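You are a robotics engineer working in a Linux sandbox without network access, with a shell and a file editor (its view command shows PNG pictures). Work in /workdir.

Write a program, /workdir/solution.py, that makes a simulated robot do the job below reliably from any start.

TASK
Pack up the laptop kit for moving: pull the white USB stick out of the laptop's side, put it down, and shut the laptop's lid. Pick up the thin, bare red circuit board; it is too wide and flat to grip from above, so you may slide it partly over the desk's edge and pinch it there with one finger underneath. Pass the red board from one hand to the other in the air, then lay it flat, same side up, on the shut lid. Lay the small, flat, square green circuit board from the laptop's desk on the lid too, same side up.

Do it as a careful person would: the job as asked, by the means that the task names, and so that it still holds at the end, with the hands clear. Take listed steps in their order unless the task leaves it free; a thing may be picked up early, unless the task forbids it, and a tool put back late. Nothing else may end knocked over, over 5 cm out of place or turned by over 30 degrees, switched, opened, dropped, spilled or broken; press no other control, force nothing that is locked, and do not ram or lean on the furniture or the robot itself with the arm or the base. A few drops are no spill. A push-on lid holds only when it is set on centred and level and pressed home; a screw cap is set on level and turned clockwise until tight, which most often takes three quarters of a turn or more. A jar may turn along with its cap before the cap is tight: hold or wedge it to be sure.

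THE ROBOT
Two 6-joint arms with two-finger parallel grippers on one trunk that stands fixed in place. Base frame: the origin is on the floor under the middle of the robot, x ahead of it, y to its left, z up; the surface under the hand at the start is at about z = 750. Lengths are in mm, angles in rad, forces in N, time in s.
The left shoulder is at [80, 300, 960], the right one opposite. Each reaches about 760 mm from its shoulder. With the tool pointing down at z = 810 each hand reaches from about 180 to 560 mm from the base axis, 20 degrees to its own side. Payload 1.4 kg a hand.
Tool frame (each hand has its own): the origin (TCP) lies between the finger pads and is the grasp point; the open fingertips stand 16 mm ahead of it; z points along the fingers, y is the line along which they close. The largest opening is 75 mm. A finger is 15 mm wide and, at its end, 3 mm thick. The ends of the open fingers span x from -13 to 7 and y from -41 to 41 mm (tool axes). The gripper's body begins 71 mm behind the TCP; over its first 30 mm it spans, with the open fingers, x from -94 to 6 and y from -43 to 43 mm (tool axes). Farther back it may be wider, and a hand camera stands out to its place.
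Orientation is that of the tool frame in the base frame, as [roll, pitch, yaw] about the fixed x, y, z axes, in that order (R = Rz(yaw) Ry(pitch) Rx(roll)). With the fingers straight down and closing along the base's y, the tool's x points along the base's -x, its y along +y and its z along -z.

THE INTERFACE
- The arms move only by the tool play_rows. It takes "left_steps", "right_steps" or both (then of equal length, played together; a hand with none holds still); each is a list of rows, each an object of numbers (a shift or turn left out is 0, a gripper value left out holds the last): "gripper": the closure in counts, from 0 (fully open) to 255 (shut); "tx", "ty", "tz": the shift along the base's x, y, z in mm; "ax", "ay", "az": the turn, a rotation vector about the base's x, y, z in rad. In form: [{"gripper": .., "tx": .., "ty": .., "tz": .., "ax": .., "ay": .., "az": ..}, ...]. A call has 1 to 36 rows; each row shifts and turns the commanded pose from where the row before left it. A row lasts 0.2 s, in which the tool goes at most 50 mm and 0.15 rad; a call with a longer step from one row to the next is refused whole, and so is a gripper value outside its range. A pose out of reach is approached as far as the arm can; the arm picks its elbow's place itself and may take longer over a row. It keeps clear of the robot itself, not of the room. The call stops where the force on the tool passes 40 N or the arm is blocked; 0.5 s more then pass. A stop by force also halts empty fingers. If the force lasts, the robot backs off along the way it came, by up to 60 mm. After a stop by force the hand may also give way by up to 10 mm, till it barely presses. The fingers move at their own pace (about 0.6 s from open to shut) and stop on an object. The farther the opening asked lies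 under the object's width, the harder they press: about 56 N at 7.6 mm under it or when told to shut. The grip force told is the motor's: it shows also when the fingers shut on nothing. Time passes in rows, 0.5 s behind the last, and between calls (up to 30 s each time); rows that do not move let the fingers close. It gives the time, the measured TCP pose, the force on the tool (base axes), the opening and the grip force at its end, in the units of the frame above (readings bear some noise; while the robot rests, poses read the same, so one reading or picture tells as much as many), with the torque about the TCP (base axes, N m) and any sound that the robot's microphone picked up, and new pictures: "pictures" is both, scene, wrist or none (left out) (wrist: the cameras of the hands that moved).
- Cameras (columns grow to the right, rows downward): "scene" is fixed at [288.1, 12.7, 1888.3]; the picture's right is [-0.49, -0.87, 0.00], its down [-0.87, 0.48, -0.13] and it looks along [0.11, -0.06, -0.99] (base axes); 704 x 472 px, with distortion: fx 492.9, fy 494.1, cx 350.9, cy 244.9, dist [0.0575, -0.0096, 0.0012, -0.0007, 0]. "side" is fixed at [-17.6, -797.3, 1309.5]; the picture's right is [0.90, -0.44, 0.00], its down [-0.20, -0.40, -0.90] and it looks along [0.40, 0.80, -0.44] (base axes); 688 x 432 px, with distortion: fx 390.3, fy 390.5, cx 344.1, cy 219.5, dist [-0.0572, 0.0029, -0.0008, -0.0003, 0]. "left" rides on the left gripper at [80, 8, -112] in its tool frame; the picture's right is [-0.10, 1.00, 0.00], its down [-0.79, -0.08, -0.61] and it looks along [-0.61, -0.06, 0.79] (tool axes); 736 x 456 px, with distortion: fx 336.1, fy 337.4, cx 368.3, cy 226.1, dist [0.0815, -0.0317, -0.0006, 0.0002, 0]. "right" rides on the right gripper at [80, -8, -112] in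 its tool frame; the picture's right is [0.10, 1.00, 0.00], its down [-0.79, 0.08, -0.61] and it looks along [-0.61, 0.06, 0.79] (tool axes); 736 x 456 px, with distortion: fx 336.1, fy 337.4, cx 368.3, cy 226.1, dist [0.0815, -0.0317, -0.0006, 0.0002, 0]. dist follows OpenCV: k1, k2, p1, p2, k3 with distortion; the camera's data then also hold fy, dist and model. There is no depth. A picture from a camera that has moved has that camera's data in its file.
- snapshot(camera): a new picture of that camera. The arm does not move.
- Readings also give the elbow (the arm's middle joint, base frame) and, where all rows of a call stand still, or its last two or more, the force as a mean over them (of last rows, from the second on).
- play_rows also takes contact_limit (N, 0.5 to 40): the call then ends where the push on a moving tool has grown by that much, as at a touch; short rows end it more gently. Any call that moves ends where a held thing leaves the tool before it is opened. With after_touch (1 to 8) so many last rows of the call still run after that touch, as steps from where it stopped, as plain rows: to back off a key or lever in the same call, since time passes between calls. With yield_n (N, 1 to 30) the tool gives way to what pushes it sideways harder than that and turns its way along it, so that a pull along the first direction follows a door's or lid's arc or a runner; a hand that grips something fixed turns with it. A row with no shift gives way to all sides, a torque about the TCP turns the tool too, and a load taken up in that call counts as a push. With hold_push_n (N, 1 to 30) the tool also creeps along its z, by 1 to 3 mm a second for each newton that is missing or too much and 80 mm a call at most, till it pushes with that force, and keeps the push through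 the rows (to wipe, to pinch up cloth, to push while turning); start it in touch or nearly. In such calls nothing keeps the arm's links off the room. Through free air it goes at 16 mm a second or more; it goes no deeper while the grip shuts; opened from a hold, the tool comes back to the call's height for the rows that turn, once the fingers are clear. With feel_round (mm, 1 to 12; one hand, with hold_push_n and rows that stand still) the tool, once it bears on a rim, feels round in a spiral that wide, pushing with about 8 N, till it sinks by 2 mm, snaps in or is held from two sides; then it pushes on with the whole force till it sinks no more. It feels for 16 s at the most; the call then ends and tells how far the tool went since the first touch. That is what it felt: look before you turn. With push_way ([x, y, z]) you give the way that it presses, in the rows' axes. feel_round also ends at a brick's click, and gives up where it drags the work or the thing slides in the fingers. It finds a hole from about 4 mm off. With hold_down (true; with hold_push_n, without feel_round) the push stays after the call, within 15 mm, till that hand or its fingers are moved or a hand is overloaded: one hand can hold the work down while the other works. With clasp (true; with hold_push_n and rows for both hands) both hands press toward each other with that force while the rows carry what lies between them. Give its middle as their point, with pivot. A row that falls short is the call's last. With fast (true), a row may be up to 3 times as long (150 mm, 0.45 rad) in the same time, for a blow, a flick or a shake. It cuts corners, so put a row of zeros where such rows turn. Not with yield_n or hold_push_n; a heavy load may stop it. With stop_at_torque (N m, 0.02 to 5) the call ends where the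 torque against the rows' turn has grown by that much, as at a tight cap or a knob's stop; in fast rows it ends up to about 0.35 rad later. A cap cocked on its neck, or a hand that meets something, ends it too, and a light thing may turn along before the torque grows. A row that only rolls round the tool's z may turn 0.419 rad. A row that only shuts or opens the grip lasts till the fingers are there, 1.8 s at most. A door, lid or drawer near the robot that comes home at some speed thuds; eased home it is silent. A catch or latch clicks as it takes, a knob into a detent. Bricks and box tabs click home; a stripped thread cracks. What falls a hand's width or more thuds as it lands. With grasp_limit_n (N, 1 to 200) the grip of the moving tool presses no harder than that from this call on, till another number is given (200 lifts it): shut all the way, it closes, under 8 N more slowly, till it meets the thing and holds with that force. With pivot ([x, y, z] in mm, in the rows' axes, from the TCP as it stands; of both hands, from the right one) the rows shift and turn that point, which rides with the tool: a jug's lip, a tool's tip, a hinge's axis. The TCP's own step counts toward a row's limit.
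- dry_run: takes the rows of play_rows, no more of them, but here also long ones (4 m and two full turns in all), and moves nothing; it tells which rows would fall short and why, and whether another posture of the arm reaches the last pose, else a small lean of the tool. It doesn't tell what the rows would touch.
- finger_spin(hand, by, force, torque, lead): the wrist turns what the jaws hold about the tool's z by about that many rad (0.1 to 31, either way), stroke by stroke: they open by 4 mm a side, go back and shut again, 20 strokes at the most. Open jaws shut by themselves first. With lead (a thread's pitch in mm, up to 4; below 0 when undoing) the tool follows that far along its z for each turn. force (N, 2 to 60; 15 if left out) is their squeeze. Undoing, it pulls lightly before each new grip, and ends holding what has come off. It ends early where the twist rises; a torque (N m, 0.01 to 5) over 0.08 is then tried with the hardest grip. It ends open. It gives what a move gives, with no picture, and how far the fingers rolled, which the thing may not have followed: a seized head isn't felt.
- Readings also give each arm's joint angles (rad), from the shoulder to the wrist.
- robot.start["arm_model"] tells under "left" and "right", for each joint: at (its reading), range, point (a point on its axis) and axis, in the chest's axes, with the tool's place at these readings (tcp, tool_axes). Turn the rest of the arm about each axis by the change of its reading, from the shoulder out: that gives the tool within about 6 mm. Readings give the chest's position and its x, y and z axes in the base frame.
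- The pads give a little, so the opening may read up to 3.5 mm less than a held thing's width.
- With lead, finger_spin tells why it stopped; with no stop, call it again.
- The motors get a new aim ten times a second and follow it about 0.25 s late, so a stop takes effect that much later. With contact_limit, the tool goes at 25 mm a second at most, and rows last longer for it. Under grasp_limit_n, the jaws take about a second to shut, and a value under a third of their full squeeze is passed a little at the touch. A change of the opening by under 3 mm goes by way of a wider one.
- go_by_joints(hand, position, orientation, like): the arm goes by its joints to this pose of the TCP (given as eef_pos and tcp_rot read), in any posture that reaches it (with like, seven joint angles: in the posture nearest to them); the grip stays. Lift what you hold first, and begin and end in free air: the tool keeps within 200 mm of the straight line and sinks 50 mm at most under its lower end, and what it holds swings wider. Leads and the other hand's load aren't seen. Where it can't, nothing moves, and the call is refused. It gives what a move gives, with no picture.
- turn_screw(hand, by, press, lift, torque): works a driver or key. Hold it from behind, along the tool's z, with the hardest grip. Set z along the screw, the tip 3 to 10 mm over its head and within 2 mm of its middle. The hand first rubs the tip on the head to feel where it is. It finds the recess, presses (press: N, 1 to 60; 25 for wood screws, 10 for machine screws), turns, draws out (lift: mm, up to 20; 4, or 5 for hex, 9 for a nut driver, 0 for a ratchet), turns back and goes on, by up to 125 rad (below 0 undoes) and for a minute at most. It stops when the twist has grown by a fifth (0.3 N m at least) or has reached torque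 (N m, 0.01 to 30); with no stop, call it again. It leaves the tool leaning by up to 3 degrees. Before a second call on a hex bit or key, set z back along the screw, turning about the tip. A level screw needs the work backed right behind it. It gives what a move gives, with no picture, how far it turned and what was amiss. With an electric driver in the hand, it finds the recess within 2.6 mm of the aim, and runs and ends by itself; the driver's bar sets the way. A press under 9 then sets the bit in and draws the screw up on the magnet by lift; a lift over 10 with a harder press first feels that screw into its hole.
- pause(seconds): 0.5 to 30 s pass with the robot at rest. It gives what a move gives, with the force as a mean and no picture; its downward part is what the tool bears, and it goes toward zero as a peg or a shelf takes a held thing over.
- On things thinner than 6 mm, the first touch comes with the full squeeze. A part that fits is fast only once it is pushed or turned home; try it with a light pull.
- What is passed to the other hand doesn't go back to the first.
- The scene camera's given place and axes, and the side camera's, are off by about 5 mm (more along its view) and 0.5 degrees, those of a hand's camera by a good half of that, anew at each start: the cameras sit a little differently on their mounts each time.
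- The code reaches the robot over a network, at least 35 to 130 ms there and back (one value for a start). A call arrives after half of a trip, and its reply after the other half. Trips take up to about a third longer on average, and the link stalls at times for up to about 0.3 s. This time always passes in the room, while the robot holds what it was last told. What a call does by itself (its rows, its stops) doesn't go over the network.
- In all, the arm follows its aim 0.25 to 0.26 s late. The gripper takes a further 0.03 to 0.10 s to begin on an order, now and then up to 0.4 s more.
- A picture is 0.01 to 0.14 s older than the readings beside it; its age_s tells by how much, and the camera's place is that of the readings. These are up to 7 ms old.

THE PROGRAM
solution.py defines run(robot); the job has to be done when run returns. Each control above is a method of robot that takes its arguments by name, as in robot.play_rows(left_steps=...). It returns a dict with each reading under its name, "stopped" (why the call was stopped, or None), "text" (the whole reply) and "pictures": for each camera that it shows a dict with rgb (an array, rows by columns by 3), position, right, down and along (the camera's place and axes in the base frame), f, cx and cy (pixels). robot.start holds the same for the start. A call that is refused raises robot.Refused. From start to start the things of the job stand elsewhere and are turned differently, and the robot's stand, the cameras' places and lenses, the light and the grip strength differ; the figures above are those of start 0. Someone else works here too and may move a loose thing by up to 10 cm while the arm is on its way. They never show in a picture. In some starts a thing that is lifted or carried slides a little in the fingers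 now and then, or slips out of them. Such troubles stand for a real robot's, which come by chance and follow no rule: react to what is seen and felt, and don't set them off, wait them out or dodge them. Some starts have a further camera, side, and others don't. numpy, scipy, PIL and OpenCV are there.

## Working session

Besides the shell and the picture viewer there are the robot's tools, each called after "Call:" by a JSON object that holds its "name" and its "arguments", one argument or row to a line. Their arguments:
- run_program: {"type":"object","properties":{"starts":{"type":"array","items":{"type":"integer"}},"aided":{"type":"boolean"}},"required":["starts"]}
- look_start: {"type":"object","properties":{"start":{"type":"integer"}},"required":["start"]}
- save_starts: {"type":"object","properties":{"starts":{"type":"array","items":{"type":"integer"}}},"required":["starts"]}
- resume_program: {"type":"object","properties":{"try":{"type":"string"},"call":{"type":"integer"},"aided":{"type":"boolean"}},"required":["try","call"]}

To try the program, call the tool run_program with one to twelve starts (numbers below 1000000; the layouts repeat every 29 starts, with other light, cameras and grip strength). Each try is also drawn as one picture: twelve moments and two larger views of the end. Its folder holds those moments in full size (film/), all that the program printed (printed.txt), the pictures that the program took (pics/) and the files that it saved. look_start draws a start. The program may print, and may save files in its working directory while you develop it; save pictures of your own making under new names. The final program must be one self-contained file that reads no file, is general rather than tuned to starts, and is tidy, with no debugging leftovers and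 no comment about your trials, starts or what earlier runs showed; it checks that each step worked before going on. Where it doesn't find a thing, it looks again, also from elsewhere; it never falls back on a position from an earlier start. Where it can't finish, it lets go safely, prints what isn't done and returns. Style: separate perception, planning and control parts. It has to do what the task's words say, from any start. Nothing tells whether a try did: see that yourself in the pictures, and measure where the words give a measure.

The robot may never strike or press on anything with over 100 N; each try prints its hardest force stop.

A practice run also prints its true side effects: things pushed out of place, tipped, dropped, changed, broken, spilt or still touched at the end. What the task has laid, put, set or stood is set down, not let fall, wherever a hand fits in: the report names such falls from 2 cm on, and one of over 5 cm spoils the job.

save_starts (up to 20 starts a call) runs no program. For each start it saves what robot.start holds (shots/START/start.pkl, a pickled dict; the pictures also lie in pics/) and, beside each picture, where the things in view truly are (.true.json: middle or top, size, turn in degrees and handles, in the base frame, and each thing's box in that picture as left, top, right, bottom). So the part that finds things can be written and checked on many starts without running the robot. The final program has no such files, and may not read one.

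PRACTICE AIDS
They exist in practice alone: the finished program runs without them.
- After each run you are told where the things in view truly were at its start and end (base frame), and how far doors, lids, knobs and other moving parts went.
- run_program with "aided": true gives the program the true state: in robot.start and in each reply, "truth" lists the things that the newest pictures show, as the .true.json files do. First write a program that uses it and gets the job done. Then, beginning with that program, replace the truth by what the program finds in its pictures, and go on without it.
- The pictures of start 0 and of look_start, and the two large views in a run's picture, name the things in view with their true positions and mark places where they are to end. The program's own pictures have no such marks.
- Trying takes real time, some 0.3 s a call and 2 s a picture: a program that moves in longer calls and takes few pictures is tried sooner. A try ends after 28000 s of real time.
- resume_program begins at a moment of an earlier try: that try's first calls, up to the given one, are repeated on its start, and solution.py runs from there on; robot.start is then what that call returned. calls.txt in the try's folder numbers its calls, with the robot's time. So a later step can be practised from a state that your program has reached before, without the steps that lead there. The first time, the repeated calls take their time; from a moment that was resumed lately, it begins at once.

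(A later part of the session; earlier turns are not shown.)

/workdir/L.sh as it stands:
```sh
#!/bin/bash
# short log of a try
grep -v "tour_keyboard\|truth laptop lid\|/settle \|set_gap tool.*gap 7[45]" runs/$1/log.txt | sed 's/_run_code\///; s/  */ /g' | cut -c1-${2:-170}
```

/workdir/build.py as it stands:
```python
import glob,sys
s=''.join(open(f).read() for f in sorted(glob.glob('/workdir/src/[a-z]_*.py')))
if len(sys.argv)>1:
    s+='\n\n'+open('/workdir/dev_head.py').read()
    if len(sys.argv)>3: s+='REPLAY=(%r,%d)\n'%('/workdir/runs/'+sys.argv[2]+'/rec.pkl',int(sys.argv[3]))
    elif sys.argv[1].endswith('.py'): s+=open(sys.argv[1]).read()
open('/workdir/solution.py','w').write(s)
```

Call:
{"name": "run_program", "arguments": {
  "starts": [60,72,77,78,79,80,82,84,85,86],
  "aided": false
}}

```text
start 60: the program ran to its end; ended at 277 s after 140 calls; force stops 0; side effects: none; picture: runs/018_start60/film.png
truly, at the start (base frame, mm): white usb stick middle [486.0, 199.0, 761.0], turned 3.0 degrees; laptop lid middle [661.0, -2.0, 890.0], turned to 109.0 degrees (shut 0.0, open 109.0); bare circuit board middle [326.0, -349.0, 753.0], turned 12.0 degrees; laptop middle [494.0, -23.0, 761.0], turned 3.0 degrees; control board middle [445.0, -436.0, 755.0], turned -12.0 degrees; phone lead middle [383.0, 341.0, 758.0]; mouse receiver middle [448.0, 178.0, 761.0], turned 3.0 degrees; programmer lead middle [540.0, -316.0, 753.0]; phone lead plug middle [549.0, 425.0, 843.0], turned -28.0 degrees; phone charger middle [549.0, 425.0, 806.0], turned -28.0 degrees; laptop charging plug middle [571.0, 184.0, 761.0], turned 3.0 degrees; plain power strip middle [592.0, 401.0, 764.0], turned -28.0 degrees; upload key middle [574.0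, 151.0, 773.0], slid to -0.0 (shut 0.0, open 1.0); laptop power key middle [593.0, -164.0, 773.0], slid to -0.0 (shut 0.0, open 1.0); mouse middle [590.0, -435.0, 769.0], turned 0.0 degrees; phone lead connector middle [625.0, 248.0, 753.0], turned -59.0 degrees
truly, at the end (base frame, mm): white usb stick middle [484.0, 238.0, 754.0], turned 3.0 degrees; laptop lid middle [495.0, -12.0, 779.0], turned to -0.0 degrees (shut 0.0, open 109.0); bare circuit board middle [440.0, 83.0, 785.0], turned 3.0 degrees; laptop middle [494.0, -23.0, 761.0], turned 3.0 degrees; control board middle [452.0, -73.0, 787.0], turned -87.0 degrees; phone lead middle [383.0, 341.0, 758.0]; mouse receiver middle [448.0, 178.0, 761.0], turned 3.0 degrees; phone lead plug middle [549.0, 425.0, 843.0], turned -28.0 degrees; phone charger middle [549.0, 425.0, 806.0], turned -28.0 degrees; programmer lead middle [540.0, -316.0, 753.0]; plain power strip middle [592.0, 401.0, 764.0], turned -28.0 degrees; laptop charging plug middle [571.0, 184.0, 761.0], turned 3.0 degrees; mouse middle [590.0, -435.0, 769.0], turned 0.0 degrees; current sensor middle [255.0, 611.0, 754.0], turned 25.0 degrees; red load wire middle [293.0, 645.0, 785.0]; phone lead connector middle [625.0, 248.0, 753.0], turned -59.0 degrees
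truly, parts that move: laptop lid turns from 0 (shut) to 109 (open) degrees: 109 at the start, -0 to 109.1 on the way, -0 at the end; upload key slides from 0 (shut) to 1 (open) mm: -0 at the start, -0 to -0 on the way, -0 at the end; laptop power key slides from 0 (shut) to 1 (open) mm: -0 at the start, -0 to -0 on the way, -0 at the end; mouse wheel turns from 0 (shut) to 360 (open) degrees: 0 at the start, 0 to 0 on the way, 0 at the end
The laptop kit is packed.

start 72: the program ran to its end; ended at 304 s after 162 calls; force stops 0; side effects: none; picture: runs/018_start72/film.png
truly, at the start (base frame, mm): white usb stick middle [486.0, 249.0, 761.0], turned 3.0 degrees; laptop lid middle [661.0, 48.0, 890.0], turned to 109.0 degrees (shut 0.0, open 109.0); bare circuit board middle [331.0, -272.0, 753.0], turned -135.0 degrees; laptop middle [494.0, 27.0, 761.0], turned 3.0 degrees; control board middle [298.0, -403.0, 755.0], turned -113.0 degrees; mouse receiver middle [448.0, 228.0, 761.0], turned 3.0 degrees; phone lead middle [383.0, 391.0, 758.0]; programmer lead middle [540.0, -266.0, 753.0]; laptop charging plug middle [571.0, 234.0, 761.0], turned 3.0 degrees; upload key middle [574.0, 201.0, 773.0], slid to -0.0 (shut 0.0, open 1.0); phone lead plug middle [549.0, 475.0, 843.0], turned -28.0 degrees; mouse middle [590.0, -385.0, 769.0], turned 0.0 degrees; phone charger middle [549.0, 475.0, 806.0], turned -28.0 degrees; phone lead connector middle [625.0, 298.0, 753.0], turned -59.0 degrees; mouse wheel middle [621.0, -385.0, 773.0], turned to 0.0 degrees (shut 0.0, open 360.0); plain power strip middle [592.0, 451.0, 764.0], turned -28.0 degrees
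truly, at the end (base frame, mm): white usb stick middle [485.0, 291.0, 754.0], turned 3.0 degrees; laptop lid middle [495.0, 38.0, 779.0], turned to -0.0 degrees (shut 0.0, open 109.0); bare circuit board middle [472.0, 93.0, 785.0], turned -177.0 degrees; laptop middle [494.0, 27.0, 761.0], turned 3.0 degrees; control board middle [453.0, -68.0, 787.0], turned 138.0 degrees; phone lead middle [383.0, 391.0, 758.0]; mouse receiver middle [448.0, 228.0, 761.0], turned 3.0 degrees; programmer lead middle [540.0, -266.0, 753.0]; phone charger middle [549.0, 475.0, 806.0], turned -28.0 degrees; laptop charging plug middle [571.0, 234.0, 761.0], turned 3.0 degrees; mouse middle [590.0, -385.0, 769.0], turned 0.0 degrees; plain power strip middle [592.0, 451.0, 764.0], turned -28.0 degrees; phone lead connector middle [625.0, 298.0, 753.0], turned -59.0 degrees; chip programmer middle [635.0, -226.0, 756.0], turned -24.0 degrees; laptop charging lead middle [671.0, 336.0, 770.0]; laptop mains plug middle [669.0, 414.0, 803.0], turned -28.0 degrees
truly, parts that move: laptop lid turns from 0 (shut) to 109 (open) degrees: 109 at the start, -0 to 109.1 on the way, -0 at the end; upload key slides from 0 (shut) to 1 (open) mm: -0 at the start, -0 to -0 on the way, -0 at the end; mouse wheel turns from 0 (shut) to 360 (open) degrees: 0 at the start, 0 to 0 on the way, 0 at the end; laptop power key slides from 0 (shut) to 1 (open) mm: -0 at the start, -0 to -0 on the way, -0 at the end
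The laptop kit is packed.

start 77: the program ran to its end; ended at 334 s after 178 calls; force stops 0; side effects: none; picture: runs/018_start77/film.png
truly, at the start (base frame, mm): white usb stick middle [486.0, 199.0, 761.0], turned 3.0 degrees; laptop lid middle [661.0, -2.0, 890.0], turned to 109.0 degrees (shut 0.0, open 109.0); bare circuit board middle [420.0, -332.0, 753.0], turned -96.0 degrees; laptop middle [494.0, -23.0, 761.0], turned 3.0 degrees; control board middle [292.0, -410.0, 755.0], turned -43.0 degrees; phone lead middle [383.0, 341.0, 758.0]; mouse receiver middle [448.0, 178.0, 761.0], turned 3.0 degrees; programmer lead middle [540.0, -316.0, 753.0]; phone lead plug middle [549.0, 425.0, 843.0], turned -28.0 degrees; phone charger middle [549.0, 425.0, 806.0], turned -28.0 degrees; laptop charging plug middle [571.0, 184.0, 761.0], turned 3.0 degrees; plain power strip middle [592.0, 401.0, 764.0], turned -28.0 degrees; mouse middle [590.0, -435.0, 769.0], turned 0.0 degrees; upload key middle [574.0, 151.0, 773.0], slid to -0.0 (shut 0.0, open 1.0); laptop power key middle [593.0, -164.0, 773.0], slid to -0.0 (shut 0.0, open 1.0); chip programmer middle [635.0, -276.0, 756.0], turned -24.0 degrees
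truly, at the end (base frame, mm): white usb stick middle [484.0, 239.0, 754.0], turned 5.0 degrees; laptop lid middle [495.0, -12.0, 779.0], turned to -0.0 degrees (shut 0.0, open 109.0); bare circuit board middle [439.0, 86.0, 785.0], turned -176.0 degrees; laptop middle [494.0, -23.0, 761.0], turned 3.0 degrees; control board middle [450.0, -71.0, 787.0], turned 3.0 degrees; phone lead middle [383.0, 341.0, 758.0]; mouse receiver middle [448.0, 178.0, 761.0], turned 3.0 degrees; phone lead plug middle [549.0, 425.0, 843.0], turned -28.0 degrees; phone charger middle [549.0, 425.0, 806.0], turned -28.0 degrees; programmer lead middle [540.0, -316.0, 753.0]; plain power strip middle [592.0, 401.0, 764.0], turned -28.0 degrees; laptop charging plug middle [571.0, 184.0, 761.0], turned 3.0 degrees; mouse middle [590.0, -435.0, 769.0], turned 0.0 degrees; current sensor middle [255.0, 611.0, 754.0], turned 25.0 degrees; red load wire middle [293.0, 645.0, 785.0]; phone lead connector middle [625.0, 248.0, 753.0], turned -59.0 degrees
truly, parts that move: laptop lid turns from 0 (shut) to 109 (open) degrees: 109 at the start, -0 to 109.1 on the way, -0 at the end; upload key slides from 0 (shut) to 1 (open) mm: -0 at the start, -0 to -0 on the way, -0 at the end; laptop power key slides from 0 (shut) to 1 (open) mm: -0 at the start, -0 to -0 on the way, -0 at the end
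Trouble: the green board is not where it should be.
The laptop kit is packed.

start 78: the program ran to its end; ended at 329 s after 175 calls; force stops 0; side effects: none; picture: runs/018_start78/film.png
truly, at the start (base frame, mm): white usb stick middle [486.0, 249.0, 761.0], turned 3.0 degrees; laptop lid middle [661.0, 48.0, 890.0], turned to 109.0 degrees (shut 0.0, open 109.0); bare circuit board middle [343.0, -247.0, 753.0], turned 63.0 degrees; laptop middle [494.0, 27.0, 761.0], turned 3.0 degrees; control board middle [347.0, -382.0, 755.0], turned -134.0 degrees; mouse receiver middle [448.0, 228.0, 761.0], turned 3.0 degrees; phone lead middle [383.0, 391.0, 758.0]; programmer lead middle [540.0, -266.0, 753.0]; laptop charging plug middle [571.0, 234.0, 761.0], turned 3.0 degrees; upload key middle [574.0, 201.0, 773.0], slid to -0.0 (shut 0.0, open 1.0); phone lead plug middle [549.0, 475.0, 843.0], turned -28.0 degrees; mouse middle [590.0, -385.0, 769.0], turned 0.0 degrees; phone charger middle [549.0, 475.0, 806.0], turned -28.0 degrees; phone lead connector middle [625.0, 298.0, 753.0], turned -59.0 degrees; plain power strip middle [592.0, 451.0, 764.0], turned -28.0 degrees; chip programmer middle [635.0, -226.0, 756.0], turned -24.0 degrees
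truly, at the end (base frame, mm): white usb stick middle [484.0, 289.0, 754.0], turned 3.0 degrees; laptop lid middle [495.0, 38.0, 779.0], turned to -0.0 degrees (shut 0.0, open 109.0); bare circuit board middle [441.0, 88.0, 785.0], turned 3.0 degrees; laptop middle [494.0, 27.0, 761.0], turned 3.0 degrees; control board middle [450.0, -21.0, 787.0], turned -42.0 degrees; phone lead middle [383.0, 391.0, 758.0]; mouse receiver middle [448.0, 228.0, 761.0], turned 3.0 degrees; programmer lead middle [540.0, -266.0, 753.0]; phone lead plug middle [549.0, 475.0, 843.0], turned -28.0 degrees; phone charger middle [549.0, 475.0, 806.0], turned -28.0 degrees; laptop charging plug middle [571.0, 234.0, 761.0], turned 3.0 degrees; mouse middle [590.0, -385.0, 769.0], turned 0.0 degrees; upload key middle [574.0, 201.0, 773.0], slid to -0.0 (shut 0.0, open 1.0); plain power strip middle [592.0, 451.0, 764.0], turned -28.0 degrees; phone lead connector middle [625.0, 298.0, 753.0], turned -59.0 degrees; chip programmer middle [635.0, -226.0, 756.0], turned -24.0 degrees
truly, parts that move: laptop lid turns from 0 (shut) to 109 (open) degrees: 109 at the start, -0 to 109.2 on the way, -0 at the end; upload key slides from 0 (shut) to 1 (open) mm: -0 at the start, -0 to -0 on the way, -0 at the end; laptop power key slides from 0 (shut) to 1 (open) mm: -0 at the start, -0 to -0 on the way, -0 at the end; mouse wheel turns from 0 (shut) to 360 (open) degrees: 0 at the start, 0 to 0 on the way, 0 at the end
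Trouble: the green board is not where it should be.
The laptop kit is packed.

start 79: the program ran to its end; ended at 330 s after 171 calls; force stops 0; side effects: none; picture: runs/018_start79/film.png
truly, at the start (base frame, mm): white usb stick middle [436.0, 299.0, 761.0], turned 3.0 degrees; laptop lid middle [611.0, 98.0, 890.0], turned to 109.0 degrees (shut 0.0, open 109.0); bare circuit board middle [251.0, -227.0, 753.0], turned -89.0 degrees; laptop middle [444.0, 77.0, 761.0], turned 3.0 degrees; control board middle [346.0, -309.0, 755.0], turned -14.0 degrees; mouse receiver middle [398.0, 278.0, 761.0], turned 3.0 degrees; laptop charging plug middle [521.0, 284.0, 761.0], turned 3.0 degrees; upload key middle [524.0, 251.0, 773.0], slid to -0.0 (shut 0.0, open 1.0); programmer lead middle [490.0, -216.0, 753.0]; mouse middle [540.0, -335.0, 769.0], turned 0.0 degrees; phone lead middle [333.0, 441.0, 758.0]; mouse wheel middle [571.0, -335.0, 773.0], turned to 0.0 degrees (shut 0.0, open 360.0); phone lead connector middle [575.0, 348.0, 753.0], turned -59.0 degrees; phone lead plug middle [499.0, 525.0, 843.0], turned -28.0 degrees; phone charger middle [499.0, 525.0, 806.0], turned -28.0 degrees; chip programmer middle [585.0, -176.0, 756.0], turned -24.0 degrees
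truly, at the end (base frame, mm): white usb stick middle [435.0, 340.0, 754.0], turned 4.0 degrees; laptop lid middle [445.0, 88.0, 779.0], turned to -0.0 degrees (shut 0.0, open 109.0); bare circuit board middle [414.0, 140.0, 785.0], turned -177.0 degrees; laptop middle [444.0, 77.0, 761.0], turned 3.0 degrees; control board middle [405.0, -17.0, 787.0], turned 3.0 degrees; mouse receiver middle [398.0, 278.0, 761.0], turned 3.0 degrees; phone lead middle [333.0, 441.0, 758.0]; laptop charging plug middle [521.0, 284.0, 761.0], turned 3.0 degrees; programmer lead middle [490.0, -216.0, 753.0]; mouse middle [540.0, -335.0, 769.0], turned 0.0 degrees; phone lead plug middle [499.0, 525.0, 843.0], turned -28.0 degrees; phone charger middle [499.0, 525.0, 806.0], turned -28.0 degrees; mouse wheel middle [571.0, -335.0, 773.0], turned to 0.0 degrees (shut 0.0, open 360.0); phone lead connector middle [575.0, 348.0, 753.0], turned -59.0 degrees; plain power strip middle [542.0, 501.0, 764.0], turned -28.0 degrees; laptop charging lead middle [621.0, 386.0, 770.0]
truly, parts that move: laptop lid turns from 0 (shut) to 109 (open) degrees: 109 at the start, -0 to 109.1 on the way, -0 at the end; upload key slides from 0 (shut) to 1 (open) mm: -0 at the start, -0 to -0 on the way, -0 at the end; mouse wheel turns from 0 (shut) to 360 (open) degrees: 0 at the start, 0 to 0 on the way, 0 at the end; laptop power key slides from 0 (shut) to 1 (open) mm: -0 at the start, -0 to -0 on the way, -0 at the end
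Trouble: the green board is not where it should be.
The laptop kit is packed.

start 80: the program ran to its end; ended at 325 s after 180 calls; force stops 0; side effects: none; picture: runs/018_start80/film.png
truly, at the start (base frame, mm): white usb stick middle [486.0, 249.0, 761.0], turned 3.0 degrees; laptop lid middle [661.0, 48.0, 890.0], turned to 109.0 degrees (shut 0.0, open 109.0); bare circuit board middle [303.0, -272.0, 753.0], turned -5.0 degrees; laptop middle [494.0, 27.0, 761.0], turned 3.0 degrees; control board middle [290.0, -377.0, 755.0], turned -16.0 degrees; mouse receiver middle [448.0, 228.0, 761.0], turned 3.0 degrees; phone lead middle [383.0, 391.0, 758.0]; programmer lead middle [540.0, -266.0, 753.0]; laptop charging plug middle [571.0, 234.0, 761.0], turned 3.0 degrees; upload key middle [574.0, 201.0, 773.0], slid to -0.0 (shut 0.0, open 1.0); phone lead plug middle [549.0, 475.0, 843.0], turned -28.0 degrees; mouse middle [590.0, -385.0, 769.0], turned 0.0 degrees; phone charger middle [549.0, 475.0, 806.0], turned -28.0 degrees; phone lead connector middle [625.0, 298.0, 753.0], turned -59.0 degrees; mouse wheel middle [621.0, -385.0, 773.0], turned to 0.0 degrees (shut 0.0, open 360.0); plain power strip middle [592.0, 451.0, 764.0], turned -28.0 degrees
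truly, at the end (base frame, mm): white usb stick middle [483.0, 289.0, 754.0], turned 3.0 degrees; laptop lid middle [495.0, 38.0, 779.0], turned to -0.0 degrees (shut 0.0, open 109.0); bare circuit board middle [444.0, 89.0, 785.0], turned 3.0 degrees; laptop middle [494.0, 27.0, 761.0], turned 3.0 degrees; control board middle [452.0, -67.0, 787.0], turned 3.0 degrees; phone lead middle [383.0, 391.0, 758.0]; mouse receiver middle [448.0, 228.0, 761.0], turned 3.0 degrees; programmer lead middle [540.0, -266.0, 753.0]; phone lead plug middle [549.0, 475.0, 843.0], turned -28.0 degrees; phone charger middle [549.0, 475.0, 806.0], turned -28.0 degrees; laptop charging plug middle [571.0, 234.0, 761.0], turned 3.0 degrees; mouse middle [590.0, -385.0, 769.0], turned 0.0 degrees; plain power strip middle [592.0, 451.0, 764.0], turned -28.0 degrees; phone lead connector middle [625.0, 298.0, 753.0], turned -59.0 degrees; chip programmer middle [635.0, -226.0, 756.0], turned -24.0 degrees; laptop charging lead middle [671.0, 336.0, 770.0]
truly, parts that move: laptop lid turns from 0 (shut) to 109 (open) degrees: 109 at the start, -0 to 109.1 on the way, -0 at the end; upload key slides from 0 (shut) to 1 (open) mm: -0 at the start, -0 to -0 on the way, -0 at the end; mouse wheel turns from 0 (shut) to 360 (open) degrees: 0 at the start, 0 to 0 on the way, 0 at the end; laptop power key slides from 0 (shut) to 1 (open) mm: -0 at the start, -0 to -0 on the way, -0 at the end
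Trouble: the green board is not where it should be.
The laptop kit is packed.

start 82: the program ran to its end; ended at 301 s after 154 calls; force stops 0; side effects: none; picture: runs/018_start82/film.png
truly, at the start (base frame, mm): white usb stick middle [436.0, 249.0, 761.0], turned 3.0 degrees; laptop lid middle [611.0, 48.0, 890.0], turned to 109.0 degrees (shut 0.0, open 109.0); bare circuit board middle [274.0, -256.0, 753.0], turned 11.0 degrees; laptop middle [444.0, 27.0, 761.0], turned 3.0 degrees; control board middle [315.0, -397.0, 755.0], turned 18.0 degrees; mouse receiver middle [398.0, 228.0, 761.0], turned 3.0 degrees; programmer lead middle [490.0, -266.0, 753.0]; phone lead middle [333.0, 391.0, 758.0]; laptop charging plug middle [521.0, 234.0, 761.0], turned 3.0 degrees; upload key middle [524.0, 201.0, 773.0], slid to -0.0 (shut 0.0, open 1.0); mouse middle [540.0, -385.0, 769.0], turned 0.0 degrees; phone lead plug middle [499.0, 475.0, 843.0], turned -28.0 degrees; phone charger middle [499.0, 475.0, 806.0], turned -28.0 degrees; phone lead connector middle [575.0, 298.0, 753.0], turned -59.0 degrees; chip programmer middle [585.0, -226.0, 756.0], turned -24.0 degrees; plain power strip middle [542.0, 451.0, 764.0], turned -28.0 degrees
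truly, at the end (base frame, mm): white usb stick middle [433.0, 290.0, 754.0], turned 4.0 degrees; laptop lid middle [445.0, 38.0, 779.0], turned to -0.0 degrees (shut 0.0, open 109.0); bare circuit board middle [408.0, 92.0, 785.0], turned -177.0 degrees; laptop middle [444.0, 27.0, 761.0], turned 3.0 degrees; control board middle [401.0, -22.0, 787.0], turned 3.0 degrees; phone lead middle [333.0, 391.0, 758.0]; mouse receiver middle [398.0, 228.0, 761.0], turned 3.0 degrees; programmer lead middle [490.0, -266.0, 753.0]; phone lead plug middle [499.0, 475.0, 843.0], turned -28.0 degrees; phone charger middle [499.0, 475.0, 806.0], turned -28.0 degrees; laptop charging plug middle [521.0, 234.0, 761.0], turned 3.0 degrees; mouse middle [540.0, -385.0, 769.0], turned 0.0 degrees; mouse wheel middle [571.0, -385.0, 773.0], turned to 0.0 degrees (shut 0.0, open 360.0); plain power strip middle [542.0, 451.0, 764.0], turned -28.0 degrees; phone lead connector middle [575.0, 298.0, 753.0], turned -59.0 degrees; chip programmer middle [585.0, -226.0, 756.0], turned -24.0 degrees
truly, parts that move: laptop lid turns from 0 (shut) to 109 (open) degrees: 109 at the start, -0 to 109.1 on the way, -0 at the end; upload key slides from 0 (shut) to 1 (open) mm: -0 at the start, -0 to -0 on the way, -0 at the end; laptop power key slides from 0 (shut) to 1 (open) mm: -0 at the start, -0 to -0 on the way, -0 at the end; mouse wheel turns from 0 (shut) to 360 (open) degrees: 0 at the start, 0 to 0 on the way, 0 at the end
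The laptop kit is packed.

start 84: the program ran to its end; ended at 283 s after 145 calls; force stops 0; side effects: none; picture: runs/018_start84/film.png
truly, at the start (base frame, mm): white usb stick middle [486.0, 299.0, 761.0], turned 3.0 degrees; laptop lid middle [661.0, 98.0, 890.0], turned to 109.0 degrees (shut 0.0, open 109.0); bare circuit board middle [359.0, -194.0, 753.0], turned -137.0 degrees; laptop middle [494.0, 77.0, 761.0], turned 3.0 degrees; control board middle [447.0, -336.0, 755.0], turned -4.0 degrees; mouse receiver middle [448.0, 278.0, 761.0], turned 3.0 degrees; phone lead middle [383.0, 441.0, 758.0]; laptop charging plug middle [571.0, 284.0, 761.0], turned 3.0 degrees; programmer lead middle [540.0, -216.0, 753.0]; upload key middle [574.0, 251.0, 773.0], slid to -0.0 (shut 0.0, open 1.0); mouse middle [590.0, -335.0, 769.0], turned 0.0 degrees; mouse wheel middle [621.0, -335.0, 773.0], turned to 0.0 degrees (shut 0.0, open 360.0); phone lead connector middle [625.0, 348.0, 753.0], turned -59.0 degrees; phone lead plug middle [549.0, 525.0, 843.0], turned -28.0 degrees; phone charger middle [549.0, 525.0, 806.0], turned -28.0 degrees; chip programmer middle [635.0, -176.0, 756.0], turned -24.0 degrees
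truly, at the end (base frame, mm): white usb stick middle [485.0, 340.0, 754.0], turned 1.0 degrees; laptop lid middle [495.0, 88.0, 779.0], turned to -0.0 degrees (shut 0.0, open 109.0); bare circuit board middle [471.0, 140.0, 785.0], turned -177.0 degrees; laptop middle [494.0, 77.0, 761.0], turned 3.0 degrees; control board middle [453.0, -16.0, 787.0], turned -132.0 degrees; phone lead middle [383.0, 441.0, 758.0]; mouse receiver middle [448.0, 278.0, 761.0], turned 3.0 degrees; programmer lead middle [540.0, -216.0, 753.0]; laptop charging plug middle [571.0, 284.0, 761.0], turned 3.0 degrees; mouse middle [590.0, -335.0, 769.0], turned 0.0 degrees; phone lead plug middle [549.0, 525.0, 843.0], turned -28.0 degrees; phone charger middle [549.0, 525.0, 806.0], turned -28.0 degrees; phone lead connector middle [625.0, 348.0, 753.0], turned -59.0 degrees; plain power strip middle [592.0, 501.0, 764.0], turned -28.0 degrees; chip programmer middle [635.0, -176.0, 756.0], turned -24.0 degrees; laptop charging lead middle [671.0, 386.0, 770.0]
truly, parts that move: laptop lid turns from 0 (shut) to 109 (open) degrees: 109 at the start, -0 to 109.1 on the way, -0 at the end; upload key slides from 0 (shut) to 1 (open) mm: -0 at the start, -0 to -0 on the way, -0 at the end; mouse wheel turns from 0 (shut) to 360 (open) degrees: 0 at the start, 0 to 0 on the way, 0 at the end; laptop power key slides from 0 (shut) to 1 (open) mm: -0 at the start, -0 to -0 on the way, -0 at the end
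The laptop kit is packed.

start 85: the program ran to its end; ended at 317 s after 165 calls; force stops 0; side effects: none; picture: runs/018_start85/film.png
truly, at the start (base frame, mm): white usb stick middle [486.0, 199.0, 761.0], turned 3.0 degrees; laptop lid middle [661.0, -2.0, 890.0], turned to 109.0 degrees (shut 0.0, open 109.0); bare circuit board middle [375.0, -383.0, 753.0], turned 96.0 degrees; laptop middle [494.0, -23.0, 761.0], turned 3.0 degrees; control board middle [289.0, -450.0, 755.0], turned 71.0 degrees; phone lead middle [383.0, 341.0, 758.0]; mouse receiver middle [448.0, 178.0, 761.0], turned 3.0 degrees; programmer lead middle [540.0, -316.0, 753.0]; laptop charging plug middle [571.0, 184.0, 761.0], turned 3.0 degrees; plain power strip middle [592.0, 401.0, 764.0], turned -28.0 degrees; upload key middle [574.0, 151.0, 773.0], slid to -0.0 (shut 0.0, open 1.0); mouse middle [590.0, -435.0, 769.0], turned 0.0 degrees; phone lead connector middle [625.0, 248.0, 753.0], turned -59.0 degrees; chip programmer middle [635.0, -276.0, 756.0], turned -24.0 degrees; laptop mains plug middle [669.0, 364.0, 803.0], turned -28.0 degrees; laptop charging lead middle [671.0, 286.0, 770.0]
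truly, at the end (base frame, mm): white usb stick middle [482.0, 240.0, 754.0], turned 4.0 degrees; laptop lid middle [495.0, -12.0, 779.0], turned to -0.0 degrees (shut 0.0, open 109.0); bare circuit board middle [440.0, 83.0, 785.0], turned -177.0 degrees; laptop middle [494.0, -23.0, 761.0], turned 3.0 degrees; control board middle [451.0, -70.0, 787.0], turned 3.0 degrees; phone lead middle [383.0, 341.0, 758.0]; mouse receiver middle [448.0, 178.0, 761.0], turned 3.0 degrees; phone lead plug middle [549.0, 425.0, 843.0], turned -28.0 degrees; programmer lead middle [540.0, -316.0, 753.0]; phone charger middle [549.0, 425.0, 806.0], turned -28.0 degrees; plain power strip middle [592.0, 401.0, 764.0], turned -28.0 degrees; mouse middle [590.0, -435.0, 769.0], turned 0.0 degrees; laptop charging plug middle [571.0, 184.0, 761.0], turned 3.0 degrees; current sensor middle [255.0, 611.0, 754.0], turned 25.0 degrees; phone lead connector middle [625.0, 248.0, 753.0], turned -59.0 degrees; red load wire middle [293.0, 645.0, 785.0]
truly, parts that move: laptop lid turns from 0 (shut) to 109 (open) degrees: 109 at the start, -0 to 109.1 on the way, -0 at the end; upload key slides from 0 (shut) to 1 (open) mm: -0 at the start, -0 to -0 on the way, -0 at the end; laptop power key slides from 0 (shut) to 1 (open) mm: -0 at the start, -0 to -0 on the way, -0 at the end
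The laptop kit is packed.

start 86: the program ran to its end; ended at 287 s after 151 calls; force stops 0; side effects: none; picture: runs/018_start86/film.png
truly, at the start (base frame, mm): white usb stick middle [486.0, 199.0, 761.0], turned 3.0 degrees; laptop lid middle [661.0, -2.0, 890.0], turned to 109.0 degrees (shut 0.0, open 109.0); bare circuit board middle [320.0, -332.0, 753.0], turned -70.0 degrees; laptop middle [494.0, -23.0, 761.0], turned 3.0 degrees; control board middle [413.0, -443.0, 755.0], turned 33.0 degrees; phone lead middle [383.0, 341.0, 758.0]; mouse receiver middle [448.0, 178.0, 761.0], turned 3.0 degrees; programmer lead middle [540.0, -316.0, 753.0]; phone charger middle [549.0, 425.0, 806.0], turned -28.0 degrees; laptop charging plug middle [571.0, 184.0, 761.0], turned 3.0 degrees; plain power strip middle [592.0, 401.0, 764.0], turned -28.0 degrees; upload key middle [574.0, 151.0, 773.0], slid to -0.0 (shut 0.0, open 1.0); mouse middle [590.0, -435.0, 769.0], turned 0.0 degrees; laptop power key middle [593.0, -164.0, 773.0], slid to -0.0 (shut 0.0, open 1.0); phone lead connector middle [625.0, 248.0, 753.0], turned -59.0 degrees; chip programmer middle [635.0, -276.0, 756.0], turned -24.0 degrees
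truly, at the end (base frame, mm): white usb stick middle [483.0, 239.0, 754.0], turned 4.0 degrees; laptop lid middle [495.0, -12.0, 779.0], turned to -0.0 degrees (shut 0.0, open 109.0); bare circuit board middle [441.0, 37.0, 785.0], turned 3.0 degrees; laptop middle [494.0, -23.0, 761.0], turned 3.0 degrees; control board middle [452.0, -74.0, 787.0], turned 3.0 degrees; phone lead middle [383.0, 341.0, 758.0]; mouse receiver middle [448.0, 178.0, 761.0], turned 3.0 degrees; phone lead plug middle [549.0, 425.0, 843.0], turned -28.0 degrees; phone charger middle [549.0, 425.0, 806.0], turned -28.0 degrees; programmer lead middle [540.0, -316.0, 753.0]; plain power strip middle [592.0, 401.0, 764.0], turned -28.0 degrees; laptop charging plug middle [571.0, 184.0, 761.0], turned 3.0 degrees; mouse middle [590.0, -435.0, 769.0], turned 0.0 degrees; current sensor middle [255.0, 611.0, 754.0], turned 25.0 degrees; red load wire middle [293.0, 645.0, 785.0]; phone lead connector middle [625.0, 248.0, 753.0], turned -59.0 degrees
truly, parts that move: laptop lid turns from 0 (shut) to 109 (open) degrees: 109 at the start, -0 to 109.1 on the way, -0 at the end; upload key slides from 0 (shut) to 1 (open) mm: -0 at the start, -0 to -0 on the way, -0 at the end; laptop power key slides from 0 (shut) to 1 (open) mm: -0 at the start, -0 to -0 on the way, -0 at the end; mouse wheel turns from 0 (shut) to 360 (open) degrees: 0 at the start, 0 to 0 on the way, 0 at the end
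The laptop kit is packed.
```

```bash
cd /workdir; for s in 77 78 79 80; do echo == $s; ./L.sh 018_start$s | grep "find_board green\|TROUBLE\|check_board" | grep -B4 -A4 TROUBLE | cut -c1-110; done; cp solution.py dev_018.py; python3 build.py; cp solution.py good_v2.py; python3 build.py dev
```

```text
== 77
 find_board green z755 - (0.0s)
 find_board green z788 - (0.0s)
#78 t156 r take/check_board/look tool [ 290. -410. 803.3] miss [ 2.1 -0.6 0. ] F [0.4 1.3 1.7] gap 75.0 
 find_board green z755 - (0.0s)
!!! TROUBLE the green board is not where it should be
 find_board green z755 [ 320.9 -357.9 755.2] yaw -34.4 tilt 0.1 [24 22 22 24] (0.1s)
 find_board green z755 [ 322.2 -357.1 755.3] yaw -34.1 tilt 0.0 [24 24 24 22] (0.1s)
 find_board green z755 - (0.0s)
 find_board green z788 - (0.0s)
== 78
 find_board green z755 - (0.0s)
 find_board green z788 - (0.0s)
#73 t149 r take/check_board/look tool [ 342.9 -383.3 801.1] miss [ 2.2 -0.1 1.8] F [-0.6 0.8 1.8] gap 74.8 
 find_board green z755 - (0.0s)
!!! TROUBLE the green board is not where it should be
 find_board green z755 [ 410.7 -335.2 754.8] yaw 47.0 tilt 0.0 [ 8 8 24 24] (0.1s)
 find_board green z755 [ 411.6 -333.5 754.8] yaw 46.9 tilt 0.0 [17 22 24 24] (0.1s)
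 find_board green z755 [ 414. -334.3 754.8] yaw 46.9 tilt 0.0 [22 21 9 24] (0.1s)
#86 t169 r take/check_board/look tool [ 410. -334.4 802.6] miss [1.5 0.9 0.3] F [-0.5 -0.4 1.7] gap 74.8 
== 79
 find_board green z755 - (0.0s)
 find_board green z788 - (0.0s)
#73 t151 r take/check_board/look tool [ 343.3 -312.5 803.5] miss [ 0.9 0.3 -0.5] F [ 0.1 -0.9 1.1] gap 74.8 
 find_board green z755 - (0.0s)
!!! TROUBLE the green board is not where it should be
 find_board green z755 [ 327.5 -246.4 754.9] yaw -9.6 tilt 0.0 [17 4 24 19] (0.1s)
 find_board green z755 [ 329.2 -245.8 754.8] yaw -9.3 tilt 0.0 [24 24 23 24] (0.1s)
 find_board green z755 - (0.0s)
 find_board green z788 - (0.0s)
== 80
 find_board green z788 - (0.0s)
 find_board green z755 [ 287.3 -380.3 755. ] yaw -15.9 tilt 0.0 [24 24 22 24] (0.1s)
#79 t155 r take/check_board/look tool [ 285.9 -379.7 802. ] miss [ 1.2 -0.6 1.1] F [-2.7 0.4 2.3] gap 75.0 
 find_board green z755 - (0.0s)
!!! TROUBLE the green board is not where it should be
 find_board green z755 [ 340.5 -352.7 755. ] yaw -10.5 tilt 0.0 [22 24 19 24] (0.1s)
 find_board green z755 [ 341.5 -350.7 755. ] yaw -8.4 tilt 0.0 [24 22 17 23] (0.1s)
 find_board green z755 - (0.0s)
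 find_board green z788 - (0.0s)
```

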